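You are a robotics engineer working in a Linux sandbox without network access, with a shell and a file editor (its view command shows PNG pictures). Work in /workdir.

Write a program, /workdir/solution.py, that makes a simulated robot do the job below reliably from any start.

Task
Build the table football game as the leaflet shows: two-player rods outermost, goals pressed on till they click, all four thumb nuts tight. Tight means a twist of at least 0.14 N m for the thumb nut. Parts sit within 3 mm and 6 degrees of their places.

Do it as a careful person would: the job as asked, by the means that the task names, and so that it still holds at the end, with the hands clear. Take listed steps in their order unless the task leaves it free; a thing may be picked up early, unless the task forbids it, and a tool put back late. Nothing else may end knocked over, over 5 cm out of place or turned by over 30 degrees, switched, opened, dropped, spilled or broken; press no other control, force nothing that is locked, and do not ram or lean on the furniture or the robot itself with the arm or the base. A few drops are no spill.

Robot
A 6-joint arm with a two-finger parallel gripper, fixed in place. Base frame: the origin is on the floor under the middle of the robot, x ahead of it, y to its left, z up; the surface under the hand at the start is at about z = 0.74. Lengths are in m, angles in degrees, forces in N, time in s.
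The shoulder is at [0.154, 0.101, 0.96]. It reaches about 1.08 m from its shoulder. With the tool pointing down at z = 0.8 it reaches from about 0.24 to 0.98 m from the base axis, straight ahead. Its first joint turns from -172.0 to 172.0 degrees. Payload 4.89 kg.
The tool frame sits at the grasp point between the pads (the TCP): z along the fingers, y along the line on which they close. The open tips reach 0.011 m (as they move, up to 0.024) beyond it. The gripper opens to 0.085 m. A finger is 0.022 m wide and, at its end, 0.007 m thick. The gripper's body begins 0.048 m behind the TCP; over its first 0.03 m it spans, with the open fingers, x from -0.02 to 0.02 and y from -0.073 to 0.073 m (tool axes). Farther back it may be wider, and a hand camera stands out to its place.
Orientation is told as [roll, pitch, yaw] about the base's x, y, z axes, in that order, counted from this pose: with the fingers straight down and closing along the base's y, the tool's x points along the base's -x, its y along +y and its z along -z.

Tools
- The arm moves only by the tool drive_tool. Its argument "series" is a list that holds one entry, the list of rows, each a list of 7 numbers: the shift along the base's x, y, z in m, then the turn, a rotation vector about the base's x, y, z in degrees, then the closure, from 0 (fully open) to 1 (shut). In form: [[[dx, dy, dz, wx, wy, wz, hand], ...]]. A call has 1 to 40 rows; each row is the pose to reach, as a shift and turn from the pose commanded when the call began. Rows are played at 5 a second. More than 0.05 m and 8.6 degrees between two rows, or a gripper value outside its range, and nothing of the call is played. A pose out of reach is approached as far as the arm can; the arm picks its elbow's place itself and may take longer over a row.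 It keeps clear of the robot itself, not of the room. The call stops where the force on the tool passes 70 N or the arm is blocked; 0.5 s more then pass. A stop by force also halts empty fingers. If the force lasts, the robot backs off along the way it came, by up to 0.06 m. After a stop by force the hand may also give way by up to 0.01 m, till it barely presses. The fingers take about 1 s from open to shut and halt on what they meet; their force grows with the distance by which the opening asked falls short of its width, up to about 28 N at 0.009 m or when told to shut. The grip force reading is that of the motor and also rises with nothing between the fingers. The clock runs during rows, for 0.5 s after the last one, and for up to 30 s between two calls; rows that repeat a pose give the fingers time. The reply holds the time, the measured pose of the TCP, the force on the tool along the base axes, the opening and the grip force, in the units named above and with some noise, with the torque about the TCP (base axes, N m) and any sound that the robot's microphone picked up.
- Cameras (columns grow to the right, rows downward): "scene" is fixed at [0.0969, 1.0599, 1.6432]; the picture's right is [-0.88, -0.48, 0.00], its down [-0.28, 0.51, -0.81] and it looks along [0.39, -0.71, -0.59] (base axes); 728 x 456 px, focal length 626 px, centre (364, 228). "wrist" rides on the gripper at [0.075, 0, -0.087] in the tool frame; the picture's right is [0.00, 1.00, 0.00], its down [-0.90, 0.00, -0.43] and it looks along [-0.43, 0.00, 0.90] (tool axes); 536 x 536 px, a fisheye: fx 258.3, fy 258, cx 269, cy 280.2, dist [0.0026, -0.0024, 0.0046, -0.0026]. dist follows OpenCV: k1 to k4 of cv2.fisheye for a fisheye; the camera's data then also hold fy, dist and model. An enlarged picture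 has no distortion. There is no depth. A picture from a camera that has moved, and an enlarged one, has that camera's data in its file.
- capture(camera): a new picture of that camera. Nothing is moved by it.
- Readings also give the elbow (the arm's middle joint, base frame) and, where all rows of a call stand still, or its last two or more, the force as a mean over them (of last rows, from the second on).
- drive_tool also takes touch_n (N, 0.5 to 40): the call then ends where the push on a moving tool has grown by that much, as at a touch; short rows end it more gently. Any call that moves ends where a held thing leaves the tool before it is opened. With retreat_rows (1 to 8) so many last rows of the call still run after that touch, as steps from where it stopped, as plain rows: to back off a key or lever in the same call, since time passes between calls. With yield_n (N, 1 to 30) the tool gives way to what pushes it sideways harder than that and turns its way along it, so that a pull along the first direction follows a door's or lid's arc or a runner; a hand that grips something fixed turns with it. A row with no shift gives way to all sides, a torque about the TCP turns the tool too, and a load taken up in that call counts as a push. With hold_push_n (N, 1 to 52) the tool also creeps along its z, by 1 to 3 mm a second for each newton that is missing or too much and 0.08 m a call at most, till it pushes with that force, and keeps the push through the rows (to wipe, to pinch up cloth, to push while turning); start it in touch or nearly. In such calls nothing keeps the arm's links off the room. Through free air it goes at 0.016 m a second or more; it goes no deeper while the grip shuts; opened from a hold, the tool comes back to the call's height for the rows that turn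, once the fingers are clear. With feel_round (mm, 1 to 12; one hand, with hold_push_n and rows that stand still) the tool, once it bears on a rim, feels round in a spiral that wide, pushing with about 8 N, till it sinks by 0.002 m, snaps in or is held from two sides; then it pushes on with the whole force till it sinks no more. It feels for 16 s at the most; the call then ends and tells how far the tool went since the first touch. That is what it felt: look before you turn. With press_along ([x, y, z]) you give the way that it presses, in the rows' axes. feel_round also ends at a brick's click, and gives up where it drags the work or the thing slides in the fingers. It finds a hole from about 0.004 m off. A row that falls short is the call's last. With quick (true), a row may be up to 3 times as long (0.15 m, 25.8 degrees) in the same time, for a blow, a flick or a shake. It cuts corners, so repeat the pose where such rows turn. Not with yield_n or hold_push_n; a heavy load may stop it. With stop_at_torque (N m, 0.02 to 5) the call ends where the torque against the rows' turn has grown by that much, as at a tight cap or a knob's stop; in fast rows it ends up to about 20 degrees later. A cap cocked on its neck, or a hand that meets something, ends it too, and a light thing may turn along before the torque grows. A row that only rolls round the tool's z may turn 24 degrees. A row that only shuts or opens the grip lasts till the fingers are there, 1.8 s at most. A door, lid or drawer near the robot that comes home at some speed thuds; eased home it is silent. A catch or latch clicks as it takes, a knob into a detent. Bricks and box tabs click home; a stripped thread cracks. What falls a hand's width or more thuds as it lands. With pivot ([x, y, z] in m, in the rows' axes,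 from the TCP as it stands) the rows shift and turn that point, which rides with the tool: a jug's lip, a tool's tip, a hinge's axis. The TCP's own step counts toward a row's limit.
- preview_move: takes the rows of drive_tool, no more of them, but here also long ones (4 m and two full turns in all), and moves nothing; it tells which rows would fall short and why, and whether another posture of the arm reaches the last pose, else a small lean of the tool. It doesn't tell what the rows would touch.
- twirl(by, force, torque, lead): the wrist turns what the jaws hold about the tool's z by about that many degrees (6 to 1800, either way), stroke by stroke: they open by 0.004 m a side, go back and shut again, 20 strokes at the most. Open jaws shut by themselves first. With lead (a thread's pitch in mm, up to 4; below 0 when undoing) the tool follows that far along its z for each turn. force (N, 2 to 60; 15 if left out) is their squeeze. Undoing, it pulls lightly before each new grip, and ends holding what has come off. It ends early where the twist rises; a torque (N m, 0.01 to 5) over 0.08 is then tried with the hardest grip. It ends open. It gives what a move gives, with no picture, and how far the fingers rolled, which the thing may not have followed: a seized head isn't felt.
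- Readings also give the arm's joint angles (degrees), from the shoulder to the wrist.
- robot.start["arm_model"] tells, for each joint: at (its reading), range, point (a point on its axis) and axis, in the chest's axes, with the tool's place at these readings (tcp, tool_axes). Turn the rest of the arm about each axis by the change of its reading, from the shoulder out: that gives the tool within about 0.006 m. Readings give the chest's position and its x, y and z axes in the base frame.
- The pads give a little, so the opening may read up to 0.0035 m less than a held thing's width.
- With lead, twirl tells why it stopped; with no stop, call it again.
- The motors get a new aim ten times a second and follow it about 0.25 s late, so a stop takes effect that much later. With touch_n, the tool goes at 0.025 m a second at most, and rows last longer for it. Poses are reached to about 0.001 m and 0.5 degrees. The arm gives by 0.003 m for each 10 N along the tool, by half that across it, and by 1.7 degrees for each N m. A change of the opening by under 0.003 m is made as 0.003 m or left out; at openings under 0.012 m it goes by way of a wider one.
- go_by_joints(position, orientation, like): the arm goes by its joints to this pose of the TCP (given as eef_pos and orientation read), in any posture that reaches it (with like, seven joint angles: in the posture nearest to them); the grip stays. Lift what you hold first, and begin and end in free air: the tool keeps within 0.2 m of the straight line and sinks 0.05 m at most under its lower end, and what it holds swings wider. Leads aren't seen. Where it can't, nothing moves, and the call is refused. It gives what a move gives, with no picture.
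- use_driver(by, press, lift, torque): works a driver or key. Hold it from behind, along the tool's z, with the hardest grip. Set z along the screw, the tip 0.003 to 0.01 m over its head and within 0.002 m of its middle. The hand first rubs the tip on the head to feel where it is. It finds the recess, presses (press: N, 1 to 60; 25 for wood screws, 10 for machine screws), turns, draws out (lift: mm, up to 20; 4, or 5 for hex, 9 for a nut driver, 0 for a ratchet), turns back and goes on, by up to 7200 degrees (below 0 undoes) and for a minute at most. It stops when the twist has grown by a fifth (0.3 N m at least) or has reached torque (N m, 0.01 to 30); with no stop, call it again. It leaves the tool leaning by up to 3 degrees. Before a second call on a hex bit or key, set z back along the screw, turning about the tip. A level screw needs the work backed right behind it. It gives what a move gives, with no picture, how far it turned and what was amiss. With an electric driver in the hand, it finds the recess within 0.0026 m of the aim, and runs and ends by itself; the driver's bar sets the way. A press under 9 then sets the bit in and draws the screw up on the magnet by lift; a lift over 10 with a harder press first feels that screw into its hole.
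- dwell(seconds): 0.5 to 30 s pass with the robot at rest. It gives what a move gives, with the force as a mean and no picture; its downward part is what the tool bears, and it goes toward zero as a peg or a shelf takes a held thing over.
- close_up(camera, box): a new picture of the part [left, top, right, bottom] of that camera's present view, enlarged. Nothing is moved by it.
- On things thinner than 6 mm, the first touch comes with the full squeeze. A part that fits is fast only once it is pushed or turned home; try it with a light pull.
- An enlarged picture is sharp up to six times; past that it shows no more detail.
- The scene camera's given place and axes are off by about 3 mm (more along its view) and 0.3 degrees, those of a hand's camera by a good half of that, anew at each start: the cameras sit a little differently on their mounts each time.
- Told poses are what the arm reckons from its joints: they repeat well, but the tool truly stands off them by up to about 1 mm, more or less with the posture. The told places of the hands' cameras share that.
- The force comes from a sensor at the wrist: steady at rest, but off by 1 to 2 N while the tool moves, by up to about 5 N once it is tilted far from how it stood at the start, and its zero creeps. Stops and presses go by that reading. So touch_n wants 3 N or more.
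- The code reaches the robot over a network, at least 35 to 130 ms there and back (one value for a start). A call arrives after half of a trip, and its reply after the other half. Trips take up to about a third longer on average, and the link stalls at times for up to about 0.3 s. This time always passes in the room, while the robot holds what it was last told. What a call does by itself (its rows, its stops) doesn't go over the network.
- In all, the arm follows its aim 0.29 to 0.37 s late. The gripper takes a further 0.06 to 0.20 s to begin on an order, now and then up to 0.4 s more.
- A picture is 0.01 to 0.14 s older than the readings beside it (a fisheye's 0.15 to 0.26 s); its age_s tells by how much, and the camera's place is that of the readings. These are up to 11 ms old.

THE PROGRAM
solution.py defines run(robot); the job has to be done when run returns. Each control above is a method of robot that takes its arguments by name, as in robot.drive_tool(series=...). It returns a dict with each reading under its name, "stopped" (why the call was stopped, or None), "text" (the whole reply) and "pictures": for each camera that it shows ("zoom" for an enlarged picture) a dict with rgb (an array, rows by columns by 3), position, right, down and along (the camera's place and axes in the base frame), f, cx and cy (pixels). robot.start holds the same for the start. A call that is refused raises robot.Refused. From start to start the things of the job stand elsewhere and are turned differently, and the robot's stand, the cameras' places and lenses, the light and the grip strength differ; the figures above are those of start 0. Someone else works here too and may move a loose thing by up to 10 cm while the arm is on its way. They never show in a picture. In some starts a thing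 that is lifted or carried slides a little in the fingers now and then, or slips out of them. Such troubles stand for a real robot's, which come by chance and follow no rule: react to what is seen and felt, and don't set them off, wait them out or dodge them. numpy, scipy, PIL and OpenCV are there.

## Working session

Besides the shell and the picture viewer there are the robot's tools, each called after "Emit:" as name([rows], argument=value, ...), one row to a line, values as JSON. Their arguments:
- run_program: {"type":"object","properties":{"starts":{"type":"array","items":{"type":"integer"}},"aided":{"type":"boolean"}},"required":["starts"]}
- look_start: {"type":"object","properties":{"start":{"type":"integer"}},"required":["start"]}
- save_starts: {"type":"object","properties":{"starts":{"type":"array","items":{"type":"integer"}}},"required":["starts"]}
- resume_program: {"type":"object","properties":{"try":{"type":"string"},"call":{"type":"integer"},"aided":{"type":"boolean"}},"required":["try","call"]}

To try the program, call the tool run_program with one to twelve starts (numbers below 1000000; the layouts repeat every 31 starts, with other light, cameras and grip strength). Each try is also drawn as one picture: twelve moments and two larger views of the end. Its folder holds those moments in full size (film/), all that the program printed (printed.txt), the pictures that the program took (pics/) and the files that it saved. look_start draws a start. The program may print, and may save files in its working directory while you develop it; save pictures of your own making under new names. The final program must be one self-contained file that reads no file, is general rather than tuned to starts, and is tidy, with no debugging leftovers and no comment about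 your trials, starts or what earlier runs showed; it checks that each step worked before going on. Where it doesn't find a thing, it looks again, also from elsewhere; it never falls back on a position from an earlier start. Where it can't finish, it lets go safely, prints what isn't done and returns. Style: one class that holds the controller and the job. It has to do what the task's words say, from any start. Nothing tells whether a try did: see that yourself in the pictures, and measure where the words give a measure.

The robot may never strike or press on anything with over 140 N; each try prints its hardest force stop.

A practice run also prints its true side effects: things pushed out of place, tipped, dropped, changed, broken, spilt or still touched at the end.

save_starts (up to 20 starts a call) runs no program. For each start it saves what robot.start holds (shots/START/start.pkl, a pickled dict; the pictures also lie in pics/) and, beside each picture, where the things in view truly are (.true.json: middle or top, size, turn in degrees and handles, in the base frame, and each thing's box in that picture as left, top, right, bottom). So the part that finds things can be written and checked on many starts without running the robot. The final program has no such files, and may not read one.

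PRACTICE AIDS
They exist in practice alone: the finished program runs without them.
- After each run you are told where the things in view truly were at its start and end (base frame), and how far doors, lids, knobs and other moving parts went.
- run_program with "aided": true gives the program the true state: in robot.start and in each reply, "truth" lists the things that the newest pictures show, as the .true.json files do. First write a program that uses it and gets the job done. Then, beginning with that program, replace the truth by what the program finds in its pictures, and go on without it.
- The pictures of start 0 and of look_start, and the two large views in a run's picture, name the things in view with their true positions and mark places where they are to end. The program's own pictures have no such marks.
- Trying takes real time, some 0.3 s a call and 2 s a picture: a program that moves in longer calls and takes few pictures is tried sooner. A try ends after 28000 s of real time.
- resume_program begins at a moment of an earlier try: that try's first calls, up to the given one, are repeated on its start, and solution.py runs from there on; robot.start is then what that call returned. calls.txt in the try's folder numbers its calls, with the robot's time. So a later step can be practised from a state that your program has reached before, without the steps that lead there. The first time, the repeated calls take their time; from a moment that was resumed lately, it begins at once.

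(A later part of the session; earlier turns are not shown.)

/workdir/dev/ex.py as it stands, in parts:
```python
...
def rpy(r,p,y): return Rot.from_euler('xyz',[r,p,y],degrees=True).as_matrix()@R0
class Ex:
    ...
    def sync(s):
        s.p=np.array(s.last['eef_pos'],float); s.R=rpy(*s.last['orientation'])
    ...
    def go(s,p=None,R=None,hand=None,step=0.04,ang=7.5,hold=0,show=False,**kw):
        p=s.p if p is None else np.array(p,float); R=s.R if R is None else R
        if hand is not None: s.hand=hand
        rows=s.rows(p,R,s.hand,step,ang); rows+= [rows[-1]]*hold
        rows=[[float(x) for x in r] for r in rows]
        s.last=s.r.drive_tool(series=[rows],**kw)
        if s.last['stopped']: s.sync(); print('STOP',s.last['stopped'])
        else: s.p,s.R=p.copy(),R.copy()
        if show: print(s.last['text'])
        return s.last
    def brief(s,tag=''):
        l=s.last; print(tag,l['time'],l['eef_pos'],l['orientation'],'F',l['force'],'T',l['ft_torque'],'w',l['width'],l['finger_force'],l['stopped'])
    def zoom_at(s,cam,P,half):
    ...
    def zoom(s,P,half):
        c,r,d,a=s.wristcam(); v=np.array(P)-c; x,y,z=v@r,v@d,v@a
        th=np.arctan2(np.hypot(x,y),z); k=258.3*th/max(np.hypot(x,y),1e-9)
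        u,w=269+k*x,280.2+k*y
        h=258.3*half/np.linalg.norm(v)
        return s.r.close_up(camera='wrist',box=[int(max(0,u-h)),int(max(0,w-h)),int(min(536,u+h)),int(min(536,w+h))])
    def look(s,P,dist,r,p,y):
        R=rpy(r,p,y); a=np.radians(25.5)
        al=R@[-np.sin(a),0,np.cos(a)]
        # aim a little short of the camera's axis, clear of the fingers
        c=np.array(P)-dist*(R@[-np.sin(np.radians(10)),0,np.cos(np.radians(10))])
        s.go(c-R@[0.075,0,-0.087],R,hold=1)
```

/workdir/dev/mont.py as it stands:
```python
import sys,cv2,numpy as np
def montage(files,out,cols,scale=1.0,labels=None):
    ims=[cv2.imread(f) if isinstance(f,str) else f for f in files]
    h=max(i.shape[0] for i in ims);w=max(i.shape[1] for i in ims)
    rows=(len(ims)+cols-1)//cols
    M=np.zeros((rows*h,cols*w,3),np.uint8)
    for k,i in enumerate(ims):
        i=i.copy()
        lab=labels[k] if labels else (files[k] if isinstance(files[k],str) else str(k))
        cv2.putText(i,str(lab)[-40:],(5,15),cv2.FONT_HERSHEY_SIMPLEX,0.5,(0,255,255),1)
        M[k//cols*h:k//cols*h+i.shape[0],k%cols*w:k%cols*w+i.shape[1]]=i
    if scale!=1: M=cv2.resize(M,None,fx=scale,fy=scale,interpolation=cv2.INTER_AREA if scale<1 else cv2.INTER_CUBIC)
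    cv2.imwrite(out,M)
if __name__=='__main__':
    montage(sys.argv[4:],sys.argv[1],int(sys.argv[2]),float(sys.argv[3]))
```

Emit:
run_program(starts=[0])

```text
start 0: the program ran to its end; ended at 60 s after 49 calls; force stops 0; side effects: none; picture: runs/006_start0/film.png
truly, at the start (base frame, m): end wall middle [0.977, -0.25, 0.768], turned 8.0 degrees; side wall middle [0.644, -0.556, 0.773], turned -13.0 degrees; top rail middle [0.62, -0.663, 0.769], turned -13.0 degrees; red score bar middle [0.654, 0.386, 0.753], turned 87.0 degrees; small white ball middle [0.81, 0.277, 0.75], turned 122.0 degrees; end wall middle [0.49, -0.129, 0.768], turned 156.0 degrees; side wall middle [0.632, -0.61, 0.773], turned -13.0 degrees; top rail middle [0.608, -0.716, 0.769], turned -13.0 degrees; blue score bar middle [0.487, 0.428, 0.753], turned -164.0 degrees; small white ball middle [0.785, 0.382, 0.762], turned -95.0 degrees; red two-player rod middle [0.626, 0.142, 0.78], turned -86.0 degrees; blue three-player rod middle [0.62, 0.242, 0.78], turned -86.0 degrees; red three-player rod middle [0.629, 0.092, 0.78], turned -86.0 degrees; blue two-player rod middle [0.667, 0.443, 0.771], turned -92.0 degrees; red goal middle [0.359, 0.271, 0.757], turned 43.0 degrees; blue goal middle [0.669, 0.311, 0.757], turned -88.0 degrees
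truly, at the end (base frame, m): end wall middle [0.977, -0.25, 0.768], turned 8.0 degrees; side wall middle [0.644, -0.556, 0.773], turned -13.0 degrees; top rail middle [0.62, -0.663, 0.769], turned -13.0 degrees; red score bar middle [0.654, 0.386, 0.753], turned 87.0 degrees; small white ball middle [0.81, 0.277, 0.75], turned 122.0 degrees; end wall middle [0.49, -0.129, 0.768], turned 156.0 degrees; side wall middle [0.632, -0.61, 0.773], turned -13.0 degrees; top rail middle [0.608, -0.716, 0.769], turned -13.0 degrees; blue score bar middle [0.487, 0.428, 0.753], turned -164.0 degrees; small white ball middle [0.785, 0.382, 0.762], turned -95.0 degrees; red two-player rod middle [0.626, 0.142, 0.78], turned -86.0 degrees; blue three-player rod middle [0.62, 0.242, 0.78], turned -86.0 degrees; red three-player rod middle [0.629, 0.092, 0.78], turned -86.0 degrees; blue two-player rod middle [0.667, 0.443, 0.771], turned -92.0 degrees; red goal middle [0.359, 0.271, 0.757], turned 43.0 degrees; blue goal middle [0.669, 0.311, 0.757], turned -88.0 degrees
 [0.1, 0.1, 0.0] F [0.1, -0.6, 0.0] T [0.09, 0.01, 0.01] w 0.0853 0.0 None
dwell 40.8 [0.6802, -0.1506, 0.9002] [0.1, 0.1, 0.0] F [0.3, -0.3, 0.1] T [0.04, 0.04, 0.02] w 0.0853 0.1 None
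dwell 42.0 [0.6802, -0.1506, 0.9002] [0.1, 0.1, 0.0] F [0.4, -0.5, 0.0] T [0.07, 0.05, 0.01] w 0.0853 0.0 None
[ 0.6802 -0.1498  0.9   ] 42.9 [0.6802, -0.1506, 0.9002] [0.1, 0.1, 0.0] F [0.3, -0.5, 0.0] T [0.08, 0.03, 0.01] w 0.0853 0.0 None
[ 0.6804 -0.1496  0.9   ] 43.9 [0.6802, -0.1506, 0.9002] [0.1, 0.1, 0.0] F [0.1, -0.5, -0.2] T [0.06, 0.01, 0.01] w 0.0853 0.0 None
[ 0.6806 -0.1494  0.9   ] 44.9 [0.6806, -0.1497, 0.8999] [0.1, 0.1, 0.0] F [-0.2, -0.7, -0.4] T [0.1, -0.04, 0.02] w 0.0853 0.0 None
[ 0.6808 -0.1492  0.9   ] 45.9 [0.6806, -0.1498, 0.8999] [0.1, 0.1, 0.0] F [0.1, -0.6, -0.2] T [0.08, 0.0, 0.02] w 0.0853 0.1 None
[ 0.6813 -0.1487  0.9   ] 46.9 [0.6814, -0.1492, 0.9] [0.1, 0.1, 0.0] F [0.1, -0.4, 0.1] T [0.05, 0.02, 0.01] w 0.0853 0.2 None
[ 0.6818 -0.1482  0.9   ] 47.9 [0.6822, -0.1487, 0.9002] [0.1, 0.1, 0.0] F [0.4, -0.1, -0.1] T [0.01, 0.05, 0.01] w 0.0853 0.1 None
[ 0.6813 -0.1487  0.9   ] 48.9 [0.6816, -0.1488, 0.9001] [0.1, 0.1, 0.0] F [0.4, 0.2, 0.1] T [-0.05, 0.04, 0.0] w 0.0853 0.0 None
[ 0.6808 -0.1492  0.9   ] 49.8 [0.6805, -0.1495, 0.9001] [0.1, 0.1, 0.0] F [0.0, 0.0, -0.5] T [0.0, -0.01, 0.01] w 0.0853 0.1 None
[ 0.6803 -0.1497  0.9   ] 50.8 [0.6805, -0.1495, 0.9002] [0.1, 0.1, 0.0] F [-0.2, 0.2, -0.4] T [-0.01, -0.03, 0.01] w 0.0853 0.1 None
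[ 0.6793 -0.1507  0.9   ] 51.8 [0.6793, -0.1511, 0.9] [0.1, 0.1, 0.0] F [0.4, 0.1, 0.0] T [0.0, 0.06, -0.01] w 0.0853 0.2 None
0.1 52.8 [0.6794, -0.1511, 0.9001] [0.1, 0.1, 0.0] F [0.2, -0.1, -0.1] T [0.02, 0.03, -0.01] w 0.0853 0.1 None
0.2 53.8 [0.6793, -0.1511, 0.9] [0.1, 0.1, 0.0] F [0.1, 0.1, -0.5] T [-0.02, 0.02, -0.01] w 0.0853 0.1 None
0.3 54.8 [0.6793, -0.1511, 0.9001] [0.1, 0.1, 0.5] F [0.0, 0.1, -0.3] T [0.0, 0.01, -0.02] w 0.0853 0.1 None
0.4 55.8 [0.6793, -0.1511, 0.9] [0.1, 0.1, 0.5] F [-0.2, 0.0, -0.3] T [0.0, -0.04, -0.01] w 0.0853 0.1 None
0.6 56.8 [0.6793, -0.1511, 0.9001] [0.1, 0.1, 0.5] F [-0.3, -0.2, -0.5] T [0.02, -0.04, 0.0] w 0.0853 0.1 None
0.4 57.8 [0.6793, -0.1511, 0.9] [0.1, 0.1, 0.5] F [0.0, -0.1, 0.2] T [0.0, 0.0, -0.01] w 0.0853 0.2 None
0.2 58.7 [0.6793, -0.1511, 0.9001] [0.1, 0.1, 0.5] F [0.2, -0.1, 0.0] T [0.01, 0.03, -0.01] w 0.0853 0.0 None
0.0 59.7 [0.6793, -0.1511, 0.9001] [0.1, 0.1, 0.0] F [0.1, 0.0, -0.3] T [0.0, 0.02, -0.01] w 0.0853 0.0 None
real 52.95035219192505
```

```bash
cd /workdir; cat runs/006_start0/printed.txt | cut -c1-150 | head -30
```

```text
base 3.7 [0.7559, -0.1542, 0.9501] [-0.2, 15.2, -0.1] F [-0.2, -0.1, 0.2] T [0.01, -0.06, 0.02] w 0.0853 0.0 None
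  cmd [ 0.7561 -0.155   0.9504] (0, 15, 0) [-21.4, 41.3, 0.0, 59.2, 86.4, 95.6, -20.7]
base 5.7 [0.6482, -0.1545, 0.9625] [-0.2, -14.9, -0.1] F [0.4, -0.5, -0.4] T [0.08, 0.06, 0.02] w 0.0853 0.1 None
  cmd [ 0.6482 -0.155   0.9623] (0, -15, 0) [-30.5, 13.2, 0.0, 107.5, 133.7, 82.7, -29.5]
base 8.4 [0.7587, -0.1523, 0.9494] [15.2, 10.0, 45.1] F [-0.4, 0.2, 0.3] T [-0.04, -0.09, 0.01] w 0.0853 0.2 None
  cmd [ 0.7588 -0.1525  0.9493] (15, 10, 45) [-22.1, 44.0, 0.0, 54.1, 80.3, 93.0, -65.4]
base 10.9 [0.6798, -0.0793, 0.9506] [-0.1, 15.0, 90.0] F [0.3, -0.2, -0.4] T [0.03, 0.03, 0.01] w 0.0853 0.0 None
  cmd [ 0.68   -0.0789  0.9504] (0, 15, 90) [-14.0, 21.5, 0.0, 95.4, 120.7, 104.6, -104.5]
base 13.4 [0.624, -0.1727, 0.9567] [-15.1, 0.0, 130.0] F [0.0, -0.3, -0.4] T [0.06, 0.01, -0.01] w 0.0853 0.0 None
  cmd [ 0.6239 -0.1721  0.9563] (-15, 0, 130) [-36.4, 13.4, 0.0, 105.5, 122.6, 75.3, -165.9]
base 15.8 [0.6799, -0.1176, 0.8845] [-0.2, 0.3, 90.0] F [0.0, -0.1, -0.1] T [0.0, -0.01, 0.02] w 0.0853 0.1 None
  cmd [ 0.68   -0.1182  0.8847] (0, 0, 90) [-22.9, 26.2, 0.0, 97.0, 123.6, 90.2, -113.0]
base 19.3 [0.7167, -0.1551, 0.8848] [0.0, 0.2, 0.2] F [0.1, 0.2, -0.3] T [-0.04, 0.03, 0.01] w 0.0853 0.1 None
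  cmd [ 0.7168 -0.155   0.8847] (0, 0, 0) [-24.7, 31.6, 0.0, 88.3, 119.6, 90.1, -25.0]
base 22.8 [0.6801, -0.1918, 0.8843] [0.0, 0.3, -90.0] F [0.5, -0.4, 0.4] T [0.09, 0.09, 0.02] w 0.0853 0.1 None
  cmd [ 0.68   -0.1918  0.8847] (0, 0, -90) [-29.2, 28.5, 0.0, 93.4, 121.8, 89.7, 60.8]
base 24.4 [0.6797, -0.2312, 0.9507] [0.0, 15.0, -90.0] F [-0.3, -0.2, -0.4] T [0.05, -0.02, -0.02] w 0.0853 0.0 None
  cmd [ 0.68   -0.2311  0.9504] (0, 15, -90) [-36.6, 28.8, 0.0, 80.9, 100.7, 78.0, 52.4]
base 26.9 [0.6257, -0.1335, 0.9568] [15.3, 0.2, -134.9] F [0.6, -0.3, 0.4] T [0.07, 0.07, 0.0] w 0.0853 0.0 None
  cmd [ 0.6257 -0.133   0.9563] (15, 0, -135) [-24.5, 11.3, 0.0, 111.3, 137.1, 95.0, 109.8]
base 29.4 [0.604, -0.1552, 0.9501] [-0.1, 15.1, 180.0] F [0.2, -0.5, -0.5] T [0.08, 0.02, 0.02] w 0.0853 0.1 None
  cmd [ 0.6039 -0.155   0.9504] (0, 15, -180) [-33.3, 8.7, 0.0, 115.1, 136.4, 81.7, 147.6]
base 30.9 [0.643, -0.1552, 0.8846] [0.1, -0.1, -179.9] F [0.2, 0.3, -0.2] T [-0.04, 0.02, 0.02] w 0.0853 0.1 None
  cmd [ 0.6432 -0.155   0.8847] (0, 0, -180) [-27.7, 23.1, 0.0, 101.7, 124.8, 90.1, 152.3]
real 32.53247809410095
a 37.4 [0.6802, -0.1506, 0.9] [0.2, 0.1, 0.1] F [0.1, -0.6, -0.2] T [0.08, 0.0, 0.0] w 0.0853 0.1 None
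dwell 38.6 [0.6802, -0.1506, 0.9002] [0.1, 0.1, 0.0] F [0.3, -0.3, 0.0] T [0.04, 0.04, 0.0] w 0.0853 0.1 None
dwell 39.7 [0.6802, -0.1506, 0.9002] [0.1, 0.1, 0.0] F [0.1, -0.6, 0.0] T [0.09, 0.01, 0.01] w 0.0853 0.0 None
dwell 40.8 [0.6802, -0.1506, 0.9002] [0.1, 0.1, 0.0] F [0.3, -0.3, 0.1] T [0.04, 0.04, 0.02] w 0.0853 0.1 None
dwell 42.0 [0.6802, -0.1506, 0.9002] [0.1, 0.1, 0.0] F [0.4, -0.5, 0.0] T [0.07, 0.05, 0.01] w 0.0853 0.0 None
```

```bash
cd /workdir && cat > dev/vis.py <<'E'
import numpy as np, cv2, json, glob
from scipy.spatial.transform import Rotation as Rot
def load(f):
    j=json.load(open(f[:-3]+'json')); j={k:(np.array(v) if isinstance(v,list) else v) for k,v in j.items()}
    j['rgb']=cv2.imread(f)[:,:,::-1].copy(); return j
class V:
    def __init__(s,pic):
        if isinstance(pic,str): pic=load(pic)
        s.pic=pic; s.rgb=pic['rgb']; s.c=np.array(pic['position'],float)
        M=np.array([pic['right'],pic['down'],pic['along']]).T
        U,_,W=np.linalg.svd(M); s.R=U@W
        s.f=pic['f']; s.fy=pic.get('fy',s.f); s.cx=pic['cx']; s.cy=pic['cy']; s.k=pic.get('dist')
    def proj(s,P,c=None,R=None):
        q=(np.asarray(P)-(s.c if c is None else c))@(s.R if R is None else R)
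        if s.k is None: x=q[...,:2]/q[...,2:]
        else:
            r=np.hypot(q[...,0],q[...,1]); t=np.arctan2(r,q[...,2]); k=s.k
            x=q[...,:2]*(t*(1+k[0]*t**2+k[1]*t**4+k[2]*t**6+k[3]*t**8)/np.maximum(r,1e-9))[...,None]
        return x*[s.f,s.fy]+[s.cx-OFF,s.cy-OFF]
    def rect(s,o,ex,ey,xr,yr,res):
        xs=np.arange(xr[0],xr[1],res); ys=np.arange(yr[1],yr[0],-res)
        P=np.array(o)+xs[None,:,None]*np.array(ex)+ys[:,None,None]*np.array(ey)
        uv=s.proj(P).astype(np.float32)
        return cv2.remap(s.rgb,uv[...,0],uv[...,1],cv2.INTER_CUBIC)[:,:,::-1].copy()
OFF=0.5
def grid(im,xr,yr,res,step=0.01,lab=2):
    im=im.copy()
    for k in range(int(np.ceil(xr[0]/step)),int(xr[1]/step)+1):
        u=int(round((k*step-xr[0])/res)); cv2.line(im,(u,0),(u,6 if k%lab else 12),(0,255,255),1)
        if k%lab==0: cv2.putText(im,f'{k*step*1000:.0f}',(u-10,24),0,0.35,(0,255,255),1)
    for k in range(int(np.ceil(yr[0]/step)),int(yr[1]/step)+1):
        v=int(round((yr[1]-k*step)/res)); cv2.line(im,(0,v),(6 if k%lab else 12,v),(0,255,255),1)
        if k%lab==0: cv2.putText(im,f'{k*step*1000:.0f}',(14,v+4),0,0.35,(0,255,255),1)
    return im
E
python3 - <<'E'
import sys; sys.path.insert(0,'dev')
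from vis import *
fs=sorted(glob.glob('runs/006_start0/pics/*zoom.png')); print(fs)
xr=(-0.21,0.21); yr=(-0.125,0.125)
ims=[grid(V(fs[i]).rect([0.68,-0.155,0.754],[0,-1,0],[1,0,0],xr,yr,0.0005),xr,yr,0.0005) for i in (0,3,8,10)]
cv2.imwrite('dev/m1.png',np.vstack([np.hstack(ims[:2]),np.hstack(ims[2:])]))
E
```

```text
['runs/006_start0/pics/003_zoom.png', 'runs/006_start0/pics/006_zoom.png', 'runs/006_start0/pics/008_zoom.png', 'runs/006_start0/pics/011_zoom.png', 'runs/006_start0/pics/013_zoom.png', 'runs/006_start0/pics/015_zoom.png', 'runs/006_start0/pics/018_zoom.png', 'runs/006_start0/pics/020_zoom.png', 'runs/006_start0/pics/023_zoom.png', 'runs/006_start0/pics/025_zoom.png', 'runs/006_start0/pics/028_zoom.png', 'runs/006_start0/pics/030_zoom.png']
```

View /workdir/dev/m1.png

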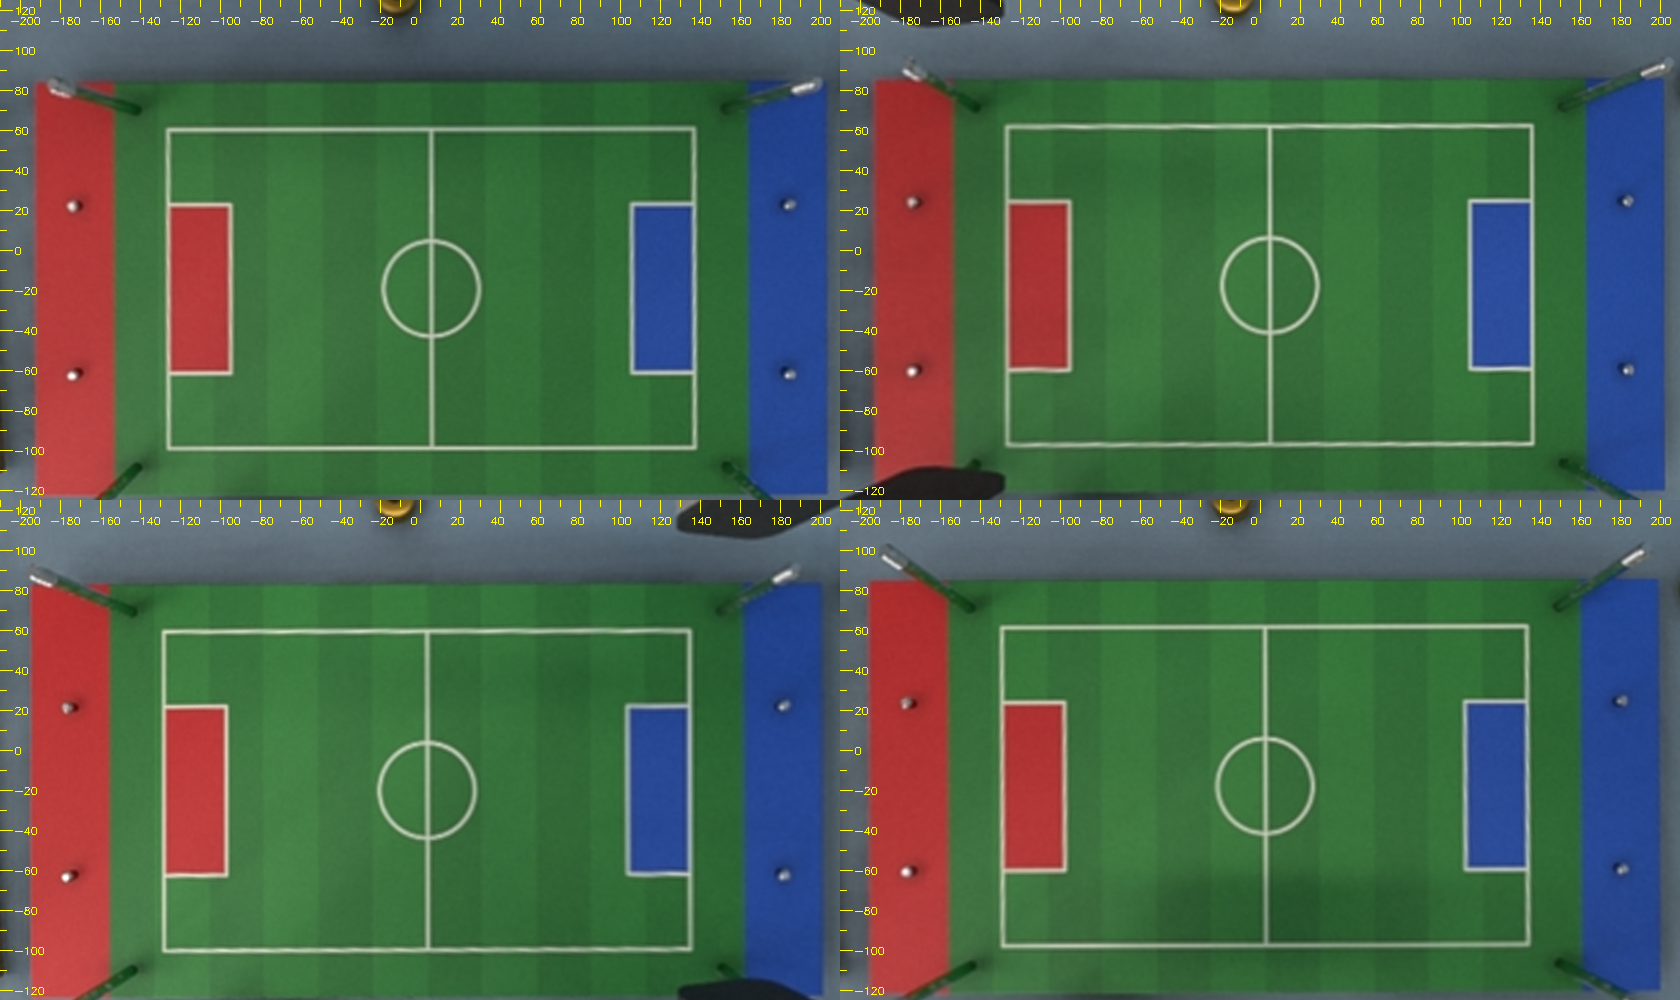

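```bash
cd /workdir && cat > dev/calbase.py <<'E'
import sys; sys.path.insert(0,'/workdir/dev')
from vis import *
import vis
from scipy.optimize import least_squares
from scipy.ndimage import map_coordinates
def lines(d):
    a,b,p,q,r=d; P=[];T=[]
    def seg(A,B,n):
        for t in (np.arange(n)+.5)/n*.9+.05: P.append(np.array(A)*(1-t)+np.array(B)*t); T.append((np.array(B)-A)/np.linalg.norm(np.array(B)-A))
    for s in (1,-1):
        seg([-a,s*b,0],[-.004,s*b,0],16);seg([.004,s*b,0],[a,s*b,0],16)
        seg([s*a,q+.003,0],[s*a,b,0],5);seg([s*a,-q-.003,0],[s*a,-b,0],5);seg([s*a,-q,0],[s*a,q,0],10)
        seg([s*p,-q,0],[s*p,q,0],10);seg([s*p,q,0],[s*a,q,0],3);seg([s*p,-q,0],[s*a,-q,0],3)
        seg([0,s*(r+.003),0],[0,s*b,0],8)
    for t in np.radians(np.r_[-70:71:14,110:251:14]): P.append([r*np.cos(t),r*np.sin(t),0]); T.append([-np.sin(t),np.cos(t),0])
    return np.array(P),np.array(T)
def cam(v,h): return v.c+v.R@h[:3], v.R@Rot.from_rotvec(h[3:6]).as_matrix()
def world(x,P): return x[:3]+P@(Rot.from_rotvec(x[3:6]).as_matrix()@RB).T
RB=np.array([[0,1,0],[-1,0,0],[0,0,1.]])
def measure(v,x,h,d,rng):
    P,T=lines(d); c,R=cam(v,h)
    u=v.proj(world(x,P),c,R); t=v.proj(world(x,P+T*.001),c,R)-u; t/=np.linalg.norm(t,axis=1)[:,None]; n=t[:,::-1]*[1,-1]
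    w=np.linalg.norm(v.proj(world(x,P+np.cross(T,[0,0,1])*.001),c,R)-u,axis=1)
    g=v.rgb.astype(float).min(2)
    s=np.arange(-rng-6,rng+6.01,.25)
    pr=np.mean([map_coordinates(g,(u[:,None]+n[:,None]*s[:,None]+t[:,None]*k)[...,::-1].transpose(2,0,1),order=1,cval=np.nan) for k in(-2,-1,0,1,2)],0)
    out=np.full(len(P),np.nan);wd=out.copy()
    for i,p in enumerate(pr):
        if np.isnan(p).any(): continue
        k=np.argmax(p[24:-24])+24; W=int(w[i]*2.5*4)
        if k-W<0 or k+W>=len(p): continue
        l,r=p[k-W],p[k+W]
        if p[k]-max(l,r)<60: continue
        hl,hr=(p[k]+l)/2,(p[k]+r)/2
        a=k
        while p[a]>hl:a-=1
        b=k
        while p[b]>hr:b+=1
        A=s[a]+.25*(hl-p[a])/(p[a+1]-p[a]);B=s[b]-.25*(hr-p[b])/(p[b-1]-p[b])
        out[i]=(A+B)/2; wd[i]=(B-A)/w[i]
    ok=~np.isnan(out)
    return ok,u[ok]+n[ok]*out[ok,None],n[ok],np.nanmedian(wd)
def run(fs,x0,freedims=True,verbose=True):
    vs=[V(f) for f in fs]
    z=np.r_[x0,np.zeros(6),.1315,.0795,.100,.042,.024]
    for rng in (12,6,3,3):
        ms=[measure(v,z[:6],z[6:12],z[12:],rng) for v in vs]
        def res(z):
            P=world(z[:6],lines(z[12:])[0])
            return np.concatenate([((v.proj(P[ok],*cam(v,z[6:12]))-m)*n).sum(1) for v,(ok,m,n,_) in zip(vs,ms)])
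        r=least_squares(res,z,loss='soft_l1',f_scale=.5,x_scale=.001); z=r.x
    print('rms',np.sqrt(np.mean(r.fun**2)),'width',[round(m[3],2) for m in ms])
    print('base',z[:3].round(5),np.degrees(z[3:6]).round(3),'hand',(z[6:9]*1000).round(2),np.degrees(z[9:12]).round(3),'dims',(z[12:]*1000).round(2))
    for v,(ok,m,n,_) in zip(vs,ms):
        P=lines(z[12:])[0][ok]
        r=least_squares(lambda x:((v.proj(world(x,P),*cam(v,z[6:12]))-m)*n).sum(1),z[:6],loss='soft_l1',f_scale=.3,x_scale=.001)
        print(ok.sum(),'rms %.3f'%np.sqrt(np.mean(r.fun**2)),((r.x-z[:6])[:3]*1000).round(2),np.degrees((r.x-z[:6])[3:]).round(3))
    return z
if __name__=='__main__':
    fs=sorted(glob.glob('runs/006_start0/pics/*zoom.png'))
    for vis.OFF in (0.5,0): run(fs,[0.662,-0.159,0.754,0,0,0])
E
python3 dev/calbase.py
```

```text
rms 0.27031201187758624 width [np.float64(2.25), np.float64(2.23), np.float64(2.35), np.float64(2.23), np.float64(2.31), np.float64(1.79), np.float64(1.79), np.float64(1.87), np.float64(2.28), np.float64(2.34), np.float64(2.3), np.float64(1.83)]
base [ 0.6618  -0.15894  0.75935] [0.135 0.078 0.072] hand [ 1.39  0.44 -0.56] [ 0.002 -0.009  0.067] dims [129.28  78.37  98.61  41.4   23.33]
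174 rms 0.045 [0.16 0.08 0.39] [-0.126 -0.032 -0.045]
174 rms 0.055 [-0.14  0.22 -0.12] [-0.047  0.16  -0.026]
170 rms 0.038 [-0.08 -0.43  0.1 ] [-0.101 -0.093 -0.051]
173 rms 0.052 [-0.41  0.02 -0.13] [-0.036 -0.026 -0.025]
142 rms 0.041 [-0.34  0.35 -0.03] [-0.013 -0.086 -0.041]
171 rms 0.067 [-0.15  0.01 -0.26] [-0.013 -0.118  0.034]
174 rms 0.071 [ 0.2  -0.15  0.06] [-0.12   0.007  0.035]
171 rms 0.080 [0.02 0.18 0.08] [-0.033  0.122  0.061]
169 rms 0.073 [-0.07 -0.17  0.29] [ 0.077  0.011 -0.012]
144 rms 0.051 [ 0.35 -0.68  0.23] [-0.163 -0.069  0.063]
171 rms 0.060 [-0.05  0.17 -0.05] [-0.002  0.032  0.028]
174 rms 0.073 [0.18 0.   0.19] [ 0.049 -0.06  -0.019]
rms 0.25817165134959474 width [np.float64(2.27), np.float64(2.3), np.float64(2.35), np.float64(2.24), np.float64(2.3), np.float64(1.8), np.float64(1.79), np.float64(1.86), np.float64(2.28), np.float64(2.34), np.float64(2.32), np.float64(1.83)]
base [ 0.66182 -0.15904  0.75947] [0.133 0.068 0.368] hand [ 1.34  0.53 -0.8 ] [-0.089  0.178 -0.197] dims [129.23  78.35  98.59  41.39  23.33]
174 rms 0.051 [0.09 0.01 0.41] [ 0.01  -0.157 -0.047]
173 rms 0.066 [-0.22  0.2  -0.17] [-0.123  0.23  -0.021]
166 rms 0.042 [-0.09 -0.51 -0.12] [ 0.062 -0.045 -0.073]
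174 rms 0.053 [-0.33 -0.05 -0.1 ] [ 0.062  0.139 -0.044]
144 rms 0.040 [-0.22  0.29 -0.  ] [-0.054  0.002 -0.077]
171 rms 0.079 [-0.13  0.02 -0.26] [ 0.047 -0.006  0.022]
174 rms 0.081 [ 0.22 -0.15  0.08] [-0.06  -0.029  0.05 ]
171 rms 0.077 [0.01 0.17 0.06] [-0.089  0.063  0.051]
170 rms 0.075 [-0.16 -0.07  0.27] [-0.027 -0.113 -0.036]
144 rms 0.037 [ 0.35 -0.6   0.11] [-0.273 -0.008  0.049]
173 rms 0.062 [0.03 0.26 0.01] [-0.128  0.125  0.031]
174 rms 0.080 [0.18 0.03 0.27] [-0.001 -0.033 -0.005]
```

```bash
cd /workdir && cat > solution.py <<'E'
import sys,time; sys.path.insert(0,'/workdir/dev')
from ex import *
def run(robot):
    e=Ex(robot)
    def B(x,y,z): return np.array([0.6618+y,-0.159-x,0.7594+z])
    def fr(c,yaw):
        R=Rot.from_euler('z',yaw,degrees=True).as_matrix(); return lambda x,y,z: np.array(c)+R@[x,y,z]
    def view(tag,P,dist,p,y,zs):
        e.look(P,dist,0,p,y); e.brief(tag)
        for Q,h in zs: e.zoom(Q,h)
    e.go([0.55,-0.15,1.0])
    view('stud',B(.144,-.088,.04),.2,-45,0,[(B(.144,-.088,.06),.015),(B(.144,-.088,.03),.05),(B(.176,-.042,.004),.015)])
    view('stud',B(.144,-.088,.04),.2,10,0,[(B(.144,-.088,.06),.015),(B(.176,-.042,.004),.015)])
    view('nut',[0.805,-0.145,.745],.2,-30,0,[([0.805,-0.145,.745],.02)])
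    view('nut',[0.805,-0.145,.745],.18,10,0,[([0.805,-0.145,.745],.02)])
    e.go([0.65,-0.3,1.0])
    S=fr([0.644,-0.556,0.773],-13); T=fr([0.62,-0.663,0.769],-13)
    view('side',S(0,0,0),.24,-45,-103,[(S(0,0,0),.15),(S(.125,0,0),.035),(S(.031,0,.02),.02),(S(-.125,0,0),.035)])
    view('side',S(0,0,0),.2,10,-103,[(S(0,0,0),.15),(S(.031,0,.02),.02)])
    view('rail',T(0,0,0),.2,10,-103,[(T(0,0,0),.17),(T(0,0,.005),.02),(T(.144,0,.005),.02),(T(-.144,0,.005),.02)])
    view('rail',T(0,0,0),.2,-25,-103,[(T(0,0,.005),.02),(T(.144,0,.005),.02)])
    e.go([0.6,-0.3,1.05],rpy(0,0,0)); e.go([0.6,0.1,1.05],rpy(0,0,90))
    D=fr([0.629,0.092,0.78],-86)
    view('rod3',D(0,0,0),.24,-50,94,[(D(0,0,0),.16),(D(0,0.03,0),.04),(D(0,-.1,0),.05)])
    view('rod3',D(0,0,0),.22,10,94,[(D(0,0,0),.16),(D(0,0.03,0),.04),(D(0,-.1,0),.05)])
    D=fr([0.62,0.242,0.78],-86)
    e.go(e.p+[0,0,.05]); e.go(None,rpy(0,0,0)); e.go(None,rpy(0,0,-86))
    view('rod3',D(0,0,0),.24,-50,-86,[(D(0,0,0),.16),(D(0,0.03,0),.04),(D(0,-.1,0),.05)])
    e.go(e.p+[0,0,.05],rpy(0,0,0))
    G=fr([0.359,0.271,0.757],43)
    view('goal',G(0,0,0),.2,10,43,[(G(0,0,0),.055)])
    view('goal',G(0,0,0),.2,-40,-137,[(G(0,0,0),.055),(G(0,.042,-.015),.015)])
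    view('goal',G(0,0,0),.2,-10,-47,[(G(0,.042,-.015),.015)])
    G=fr([0.487,0.428,0.753],16)
    e.go(e.p+[0,0,.05],rpy(0,0,0))
    view('score',G(0,0,0),.2,-55,16,[(G(0,0,0),.05)])
    view('score',G(0,0,0),.2,10,16,[(G(0,0,0),.05)])
E
```

```text
(no output)
```

Emit:
run_program(starts=[0])

```text
start 0: the program ran to its end; ended at 68 s after 59 calls; force stops 0; side effects: none; picture: runs/007_start0/film.png
truly, at the start (base frame, m): end wall middle [0.977, -0.25, 0.768], turned 8.0 degrees; side wall middle [0.644, -0.556, 0.773], turned -13.0 degrees; top rail middle [0.62, -0.663, 0.769], turned -13.0 degrees; red score bar middle [0.654, 0.386, 0.753], turned 87.0 degrees; small white ball middle [0.81, 0.277, 0.75], turned 122.0 degrees; end wall middle [0.49, -0.129, 0.768], turned 156.0 degrees; side wall middle [0.632, -0.61, 0.773], turned -13.0 degrees; top rail middle [0.608, -0.716, 0.769], turned -13.0 degrees; blue score bar middle [0.487, 0.428, 0.753], turned -164.0 degrees; small white ball middle [0.785, 0.382, 0.762], turned -95.0 degrees; red two-player rod middle [0.626, 0.142, 0.78], turned -86.0 degrees; blue three-player rod middle [0.62, 0.242, 0.78], turned -86.0 degrees; red three-player rod middle [0.629, 0.092, 0.78], turned -86.0 degrees; blue two-player rod middle [0.667, 0.443, 0.771], turned -92.0 degrees; red goal middle [0.359, 0.271, 0.757], turned 43.0 degrees; blue goal middle [0.669, 0.311, 0.757], turned -88.0 degrees
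truly, at the end (base frame, m): end wall middle [0.977, -0.25, 0.768], turned 8.0 degrees; side wall middle [0.644, -0.556, 0.773], turned -13.0 degrees; top rail middle [0.62, -0.663, 0.769], turned -13.0 degrees; red score bar middle [0.654, 0.386, 0.753], turned 87.0 degrees; small white ball middle [0.81, 0.277, 0.75], turned 122.0 degrees; end wall middle [0.49, -0.129, 0.768], turned 156.0 degrees; side wall middle [0.632, -0.61, 0.773], turned -13.0 degrees; top rail middle [0.608, -0.716, 0.769], turned -13.0 degrees; blue score bar middle [0.487, 0.428, 0.753], turned -164.0 degrees; red two-player rod middle [0.626, 0.142, 0.78], turned -86.0 degrees; blue three-player rod middle [0.62, 0.242, 0.78], turned -86.0 degrees; red three-player rod middle [0.629, 0.092, 0.78], turned -86.0 degrees; blue two-player rod middle [0.667, 0.443, 0.771], turned -92.0 degrees; red goal middle [0.359, 0.271, 0.757], turned 43.0 degrees; blue goal middle [0.669, 0.311, 0.757], turned -88.0 degrees; thumb nut middle [0.766, -0.389, 0.746], turned 165.0 degrees
stud 4.0 [0.5242, -0.3028, 0.9058] [0.1, -44.8, -0.3] F [0.1, -0.4, -0.8] T [0.05, -0.02, 0.03] w 0.0853 0.0 None
stud 7.0 [0.6322, -0.3026, 0.9011] [0.1, 10.2, 0.1] F [-0.1, -0.1, 0.2] T [0.05, -0.02, 0.01] w 0.0853 0.1 None
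nut 9.4 [0.7848, -0.1449, 0.8605] [0.1, -30.0, -0.1] F [0.4, -0.6, -0.7] T [0.07, 0.0, 0.04] w 0.0853 0.2 None
nut 11.8 [0.8639, -0.1447, 0.8261] [-0.1, 9.8, -0.2] F [-0.3, 0.1, -0.4] T [-0.02, -0.05, 0.02] w 0.0853 0.0 None
side 18.5 [0.6621, -0.476, 0.9023] [0.1, -45.0, -102.9] F [-0.2, 0.7, 0.3] T [-0.04, -0.03, 0.09] w 0.0853 0.0 None
side 21.6 [0.6305, -0.6131, 0.8744] [0.1, 10.1, -103.1] F [0.3, 0.2, -0.4] T [-0.01, 0.06, 0.0] w 0.0853 0.0 None
rail 23.5 [0.613, -0.6896, 0.8715] [0.2, 9.9, -103.0] F [0.5, -0.3, 0.0] T [0.07, 0.08, 0.01] w 0.0853 0.1 None
rail 26.1 [0.6282, -0.6226, 0.8864] [0.4, -25.1, -103.0] F [-0.3, -0.3, -0.1] T [0.02, -0.07, 0.03] w 0.0853 0.1 None
rod3 35.8 [0.6416, 0.0292, 0.9027] [-0.1, -50.3, 94.2] F [-0.4, -0.3, -0.4] T [0.06, -0.01, -0.05] w 0.0853 0.1 None
rod3 39.0 [0.6313, 0.1811, 0.9024] [0.1, 9.8, 93.9] F [0.3, -0.6, 0.5] T [0.1, 0.04, -0.02] w 0.0853 0.1 None
rod3 49.5 [0.6192, 0.3653, 0.9023] [0.3, -50.0, -86.1] F [0.5, 0.2, 0.2] T [0.0, 0.01, -0.04] w 0.0853 0.0 None
goal 55.5 [0.4082, 0.3413, 0.8592] [0.0, 9.8, 43.0] F [0.4, 0.4, 0.1] T [-0.06, 0.05, 0.02] w 0.0853 0.0 None
goal 61.1 [0.3945, 0.3313, 0.8675] [8.3, -39.3, -155.2] F [-0.6, 0.2, 0.1] T [-0.01, -0.11, 0.09] w 0.0853 0.2 None
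goal 62.3 [0.3941, 0.3314, 0.8674] [8.9, -38.7, -155.2] F [-0.2, 0.5, 0.2] T [-0.05, -0.04, 0.06] w 0.0853 0.0 None
score 66.0 [0.4424, 0.4857, 0.7951] [30.2, 12.4, -144.3] F [0.6, -0.5, -0.5] T [0.05, 0.03, -0.01] w 0.0853 0.0 None
score 68.2 [0.5169, 0.5088, 0.799] [16.6, -25.4, -143.1] F [-0.4, 0.0, 0.4] T [0.03, -0.08, 0.05] w 0.0853 0.0 None
```

```bash
cd /workdir; f=($(ls runs/007_start0/pics/*zoom.png)); echo ${#f[@]};  python3 dev/mont.py dev/m1.png 5 0.6 ${f[@]:0:20}
```

```text
34
```

View /workdir/dev/m1.png

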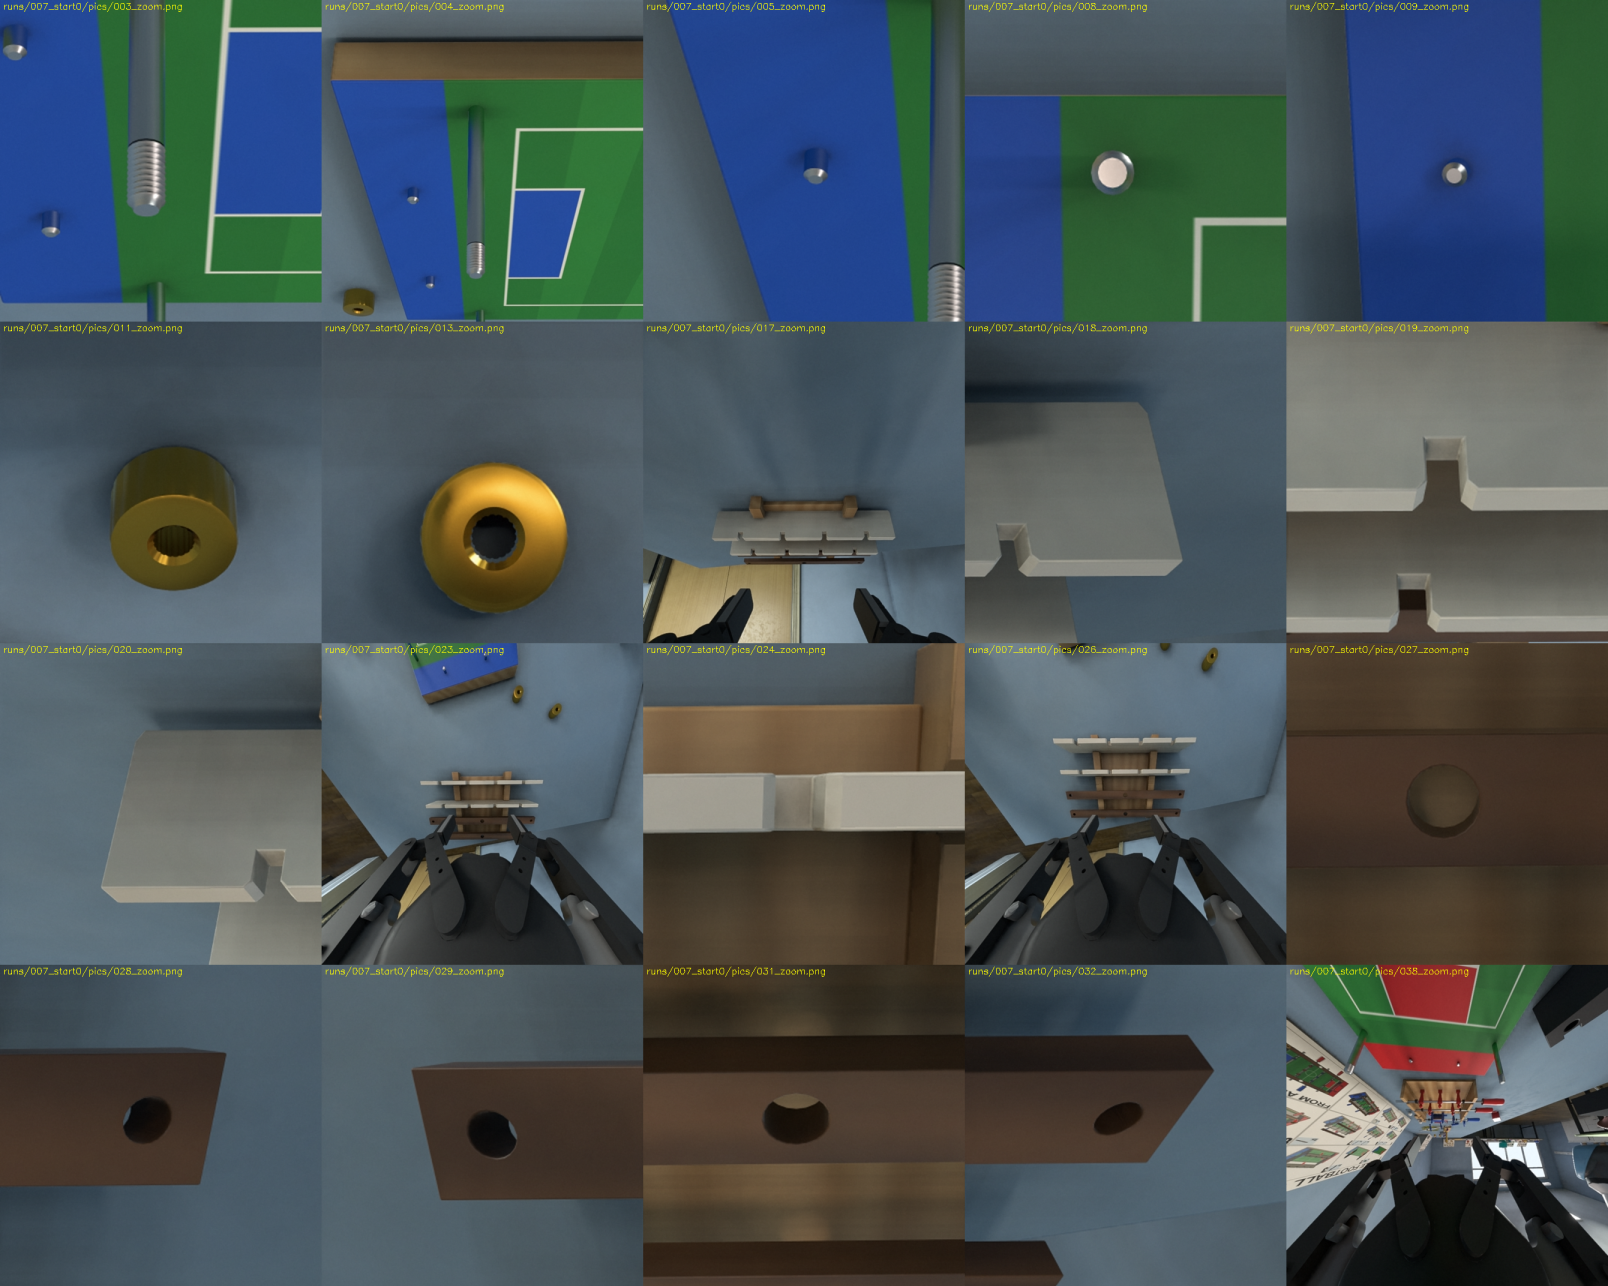

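```bash
cd /workdir && python3 - <<'E'
import re
s=open('dev/ex.py').read()
s=s.replace("""        else: s.p,s.R=p.copy(),R.copy()
""","""        else:
            s.p,s.R=p.copy(),R.copy()
            if np.linalg.norm(s.last['eef_pos']-p)>0.004 or Rot.from_matrix(rpy(*s.last['orientation'])@R.T).magnitude()>0.03:
                print('SHORT',s.last['text']); s.sync()
""")
s+='''
    def szoom(s,P,half):
        c=s.r.start['pictures']['scene']; v=np.array(P)-c['position']; z=v@c['along']
        u=c['cx']+c['f']*(v@c['right'])/z; w=c['cy']+c['f']*(v@c['down'])/z; h=c['f']*half/z
        return s.r.close_up(camera='scene',box=[int(max(0,u-h*1.6)),int(max(0,w-h)),int(min(728,u+h*1.6)),int(min(456,w+h))])
'''
open('dev/ex.py','w').write(s)
E
cat > solution.py <<'E'
import sys,time; sys.path.insert(0,'/workdir/dev')
from ex import *
def run(robot):
    e=Ex(robot)
    def fr(c,yaw):
        R=Rot.from_euler('z',yaw,degrees=True).as_matrix(); return lambda x,y,z: np.array(c)+R@[x,y,z]
    def view(tag,P,dist,p,y,zs):
        e.look(P,dist,0,p,y); e.brief(tag)
        for Q,h in zs: e.zoom(Q,h)
    e.go([0.5,0.3,1.0])
    G=fr([0.359,0.271,0.757],43)
    view('goal',G(0,0,0),.2,10,43,[(G(0,0,0),.05)])
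    view('goal',G(0,0,0),.2,-10,-47,[(G(0,0,0),.05),(G(0,.042,-.015),.015)])
    G=fr([0.669,0.311,0.757],-88)
    view('goal',G(0,0,0),.2,-35,-88,[(G(0,0,0),.05)])
    G=fr([0.487,0.428,0.753],16)
    e.go(e.p+[0,0,.05],rpy(0,0,0))
    view('score',G(0,0,0),.2,-50,16,[(G(0,0,0),.045)])
    view('score',G(0,0,0),.2,10,16,[(G(0,0,0),.045)])
    e.go([0.5,0.4,1.0],rpy(0,0,0))
    # the gripper, seen from the scene camera
    al=np.array(robot.start['pictures']['scene']['position'])-[0.5,0.45,1.05]; al/=np.linalg.norm(al)
    z=np.array([0,0,-1.]); z-=al*(z@al); z/=np.linalg.norm(z)
    x=-al; R=np.array([x,np.cross(z,x),z]).T
    e.go([0.5,0.45,1.0],rpy(0,0,120)); e.go([0.5,0.45,1.0],R,hold=2)
    for h in (0,0.5,0.9):
        e.go(hand=h,hold=5); e.brief('hand %.1f'%h); e.szoom(e.p-R[:,2]*0.07,0.11)
    robot.capture(camera='wrist')
    e.go(None,R@Rot.from_euler('z',90,degrees=True).as_matrix(),hand=0,hold=3); e.brief('side'); e.szoom(e.p-R[:,2]*0.09,0.13)
    for h in (0.1,0.2,0.3,0.4,0.5,0.6,0.7,0.8,0.9,1.0,0.8,0.6,0.4,0.2):
        e.go(hand=h); print(h,e.last['width'],e.last['finger_force'],e.last['time'])
E
```

```text
(no output)
```

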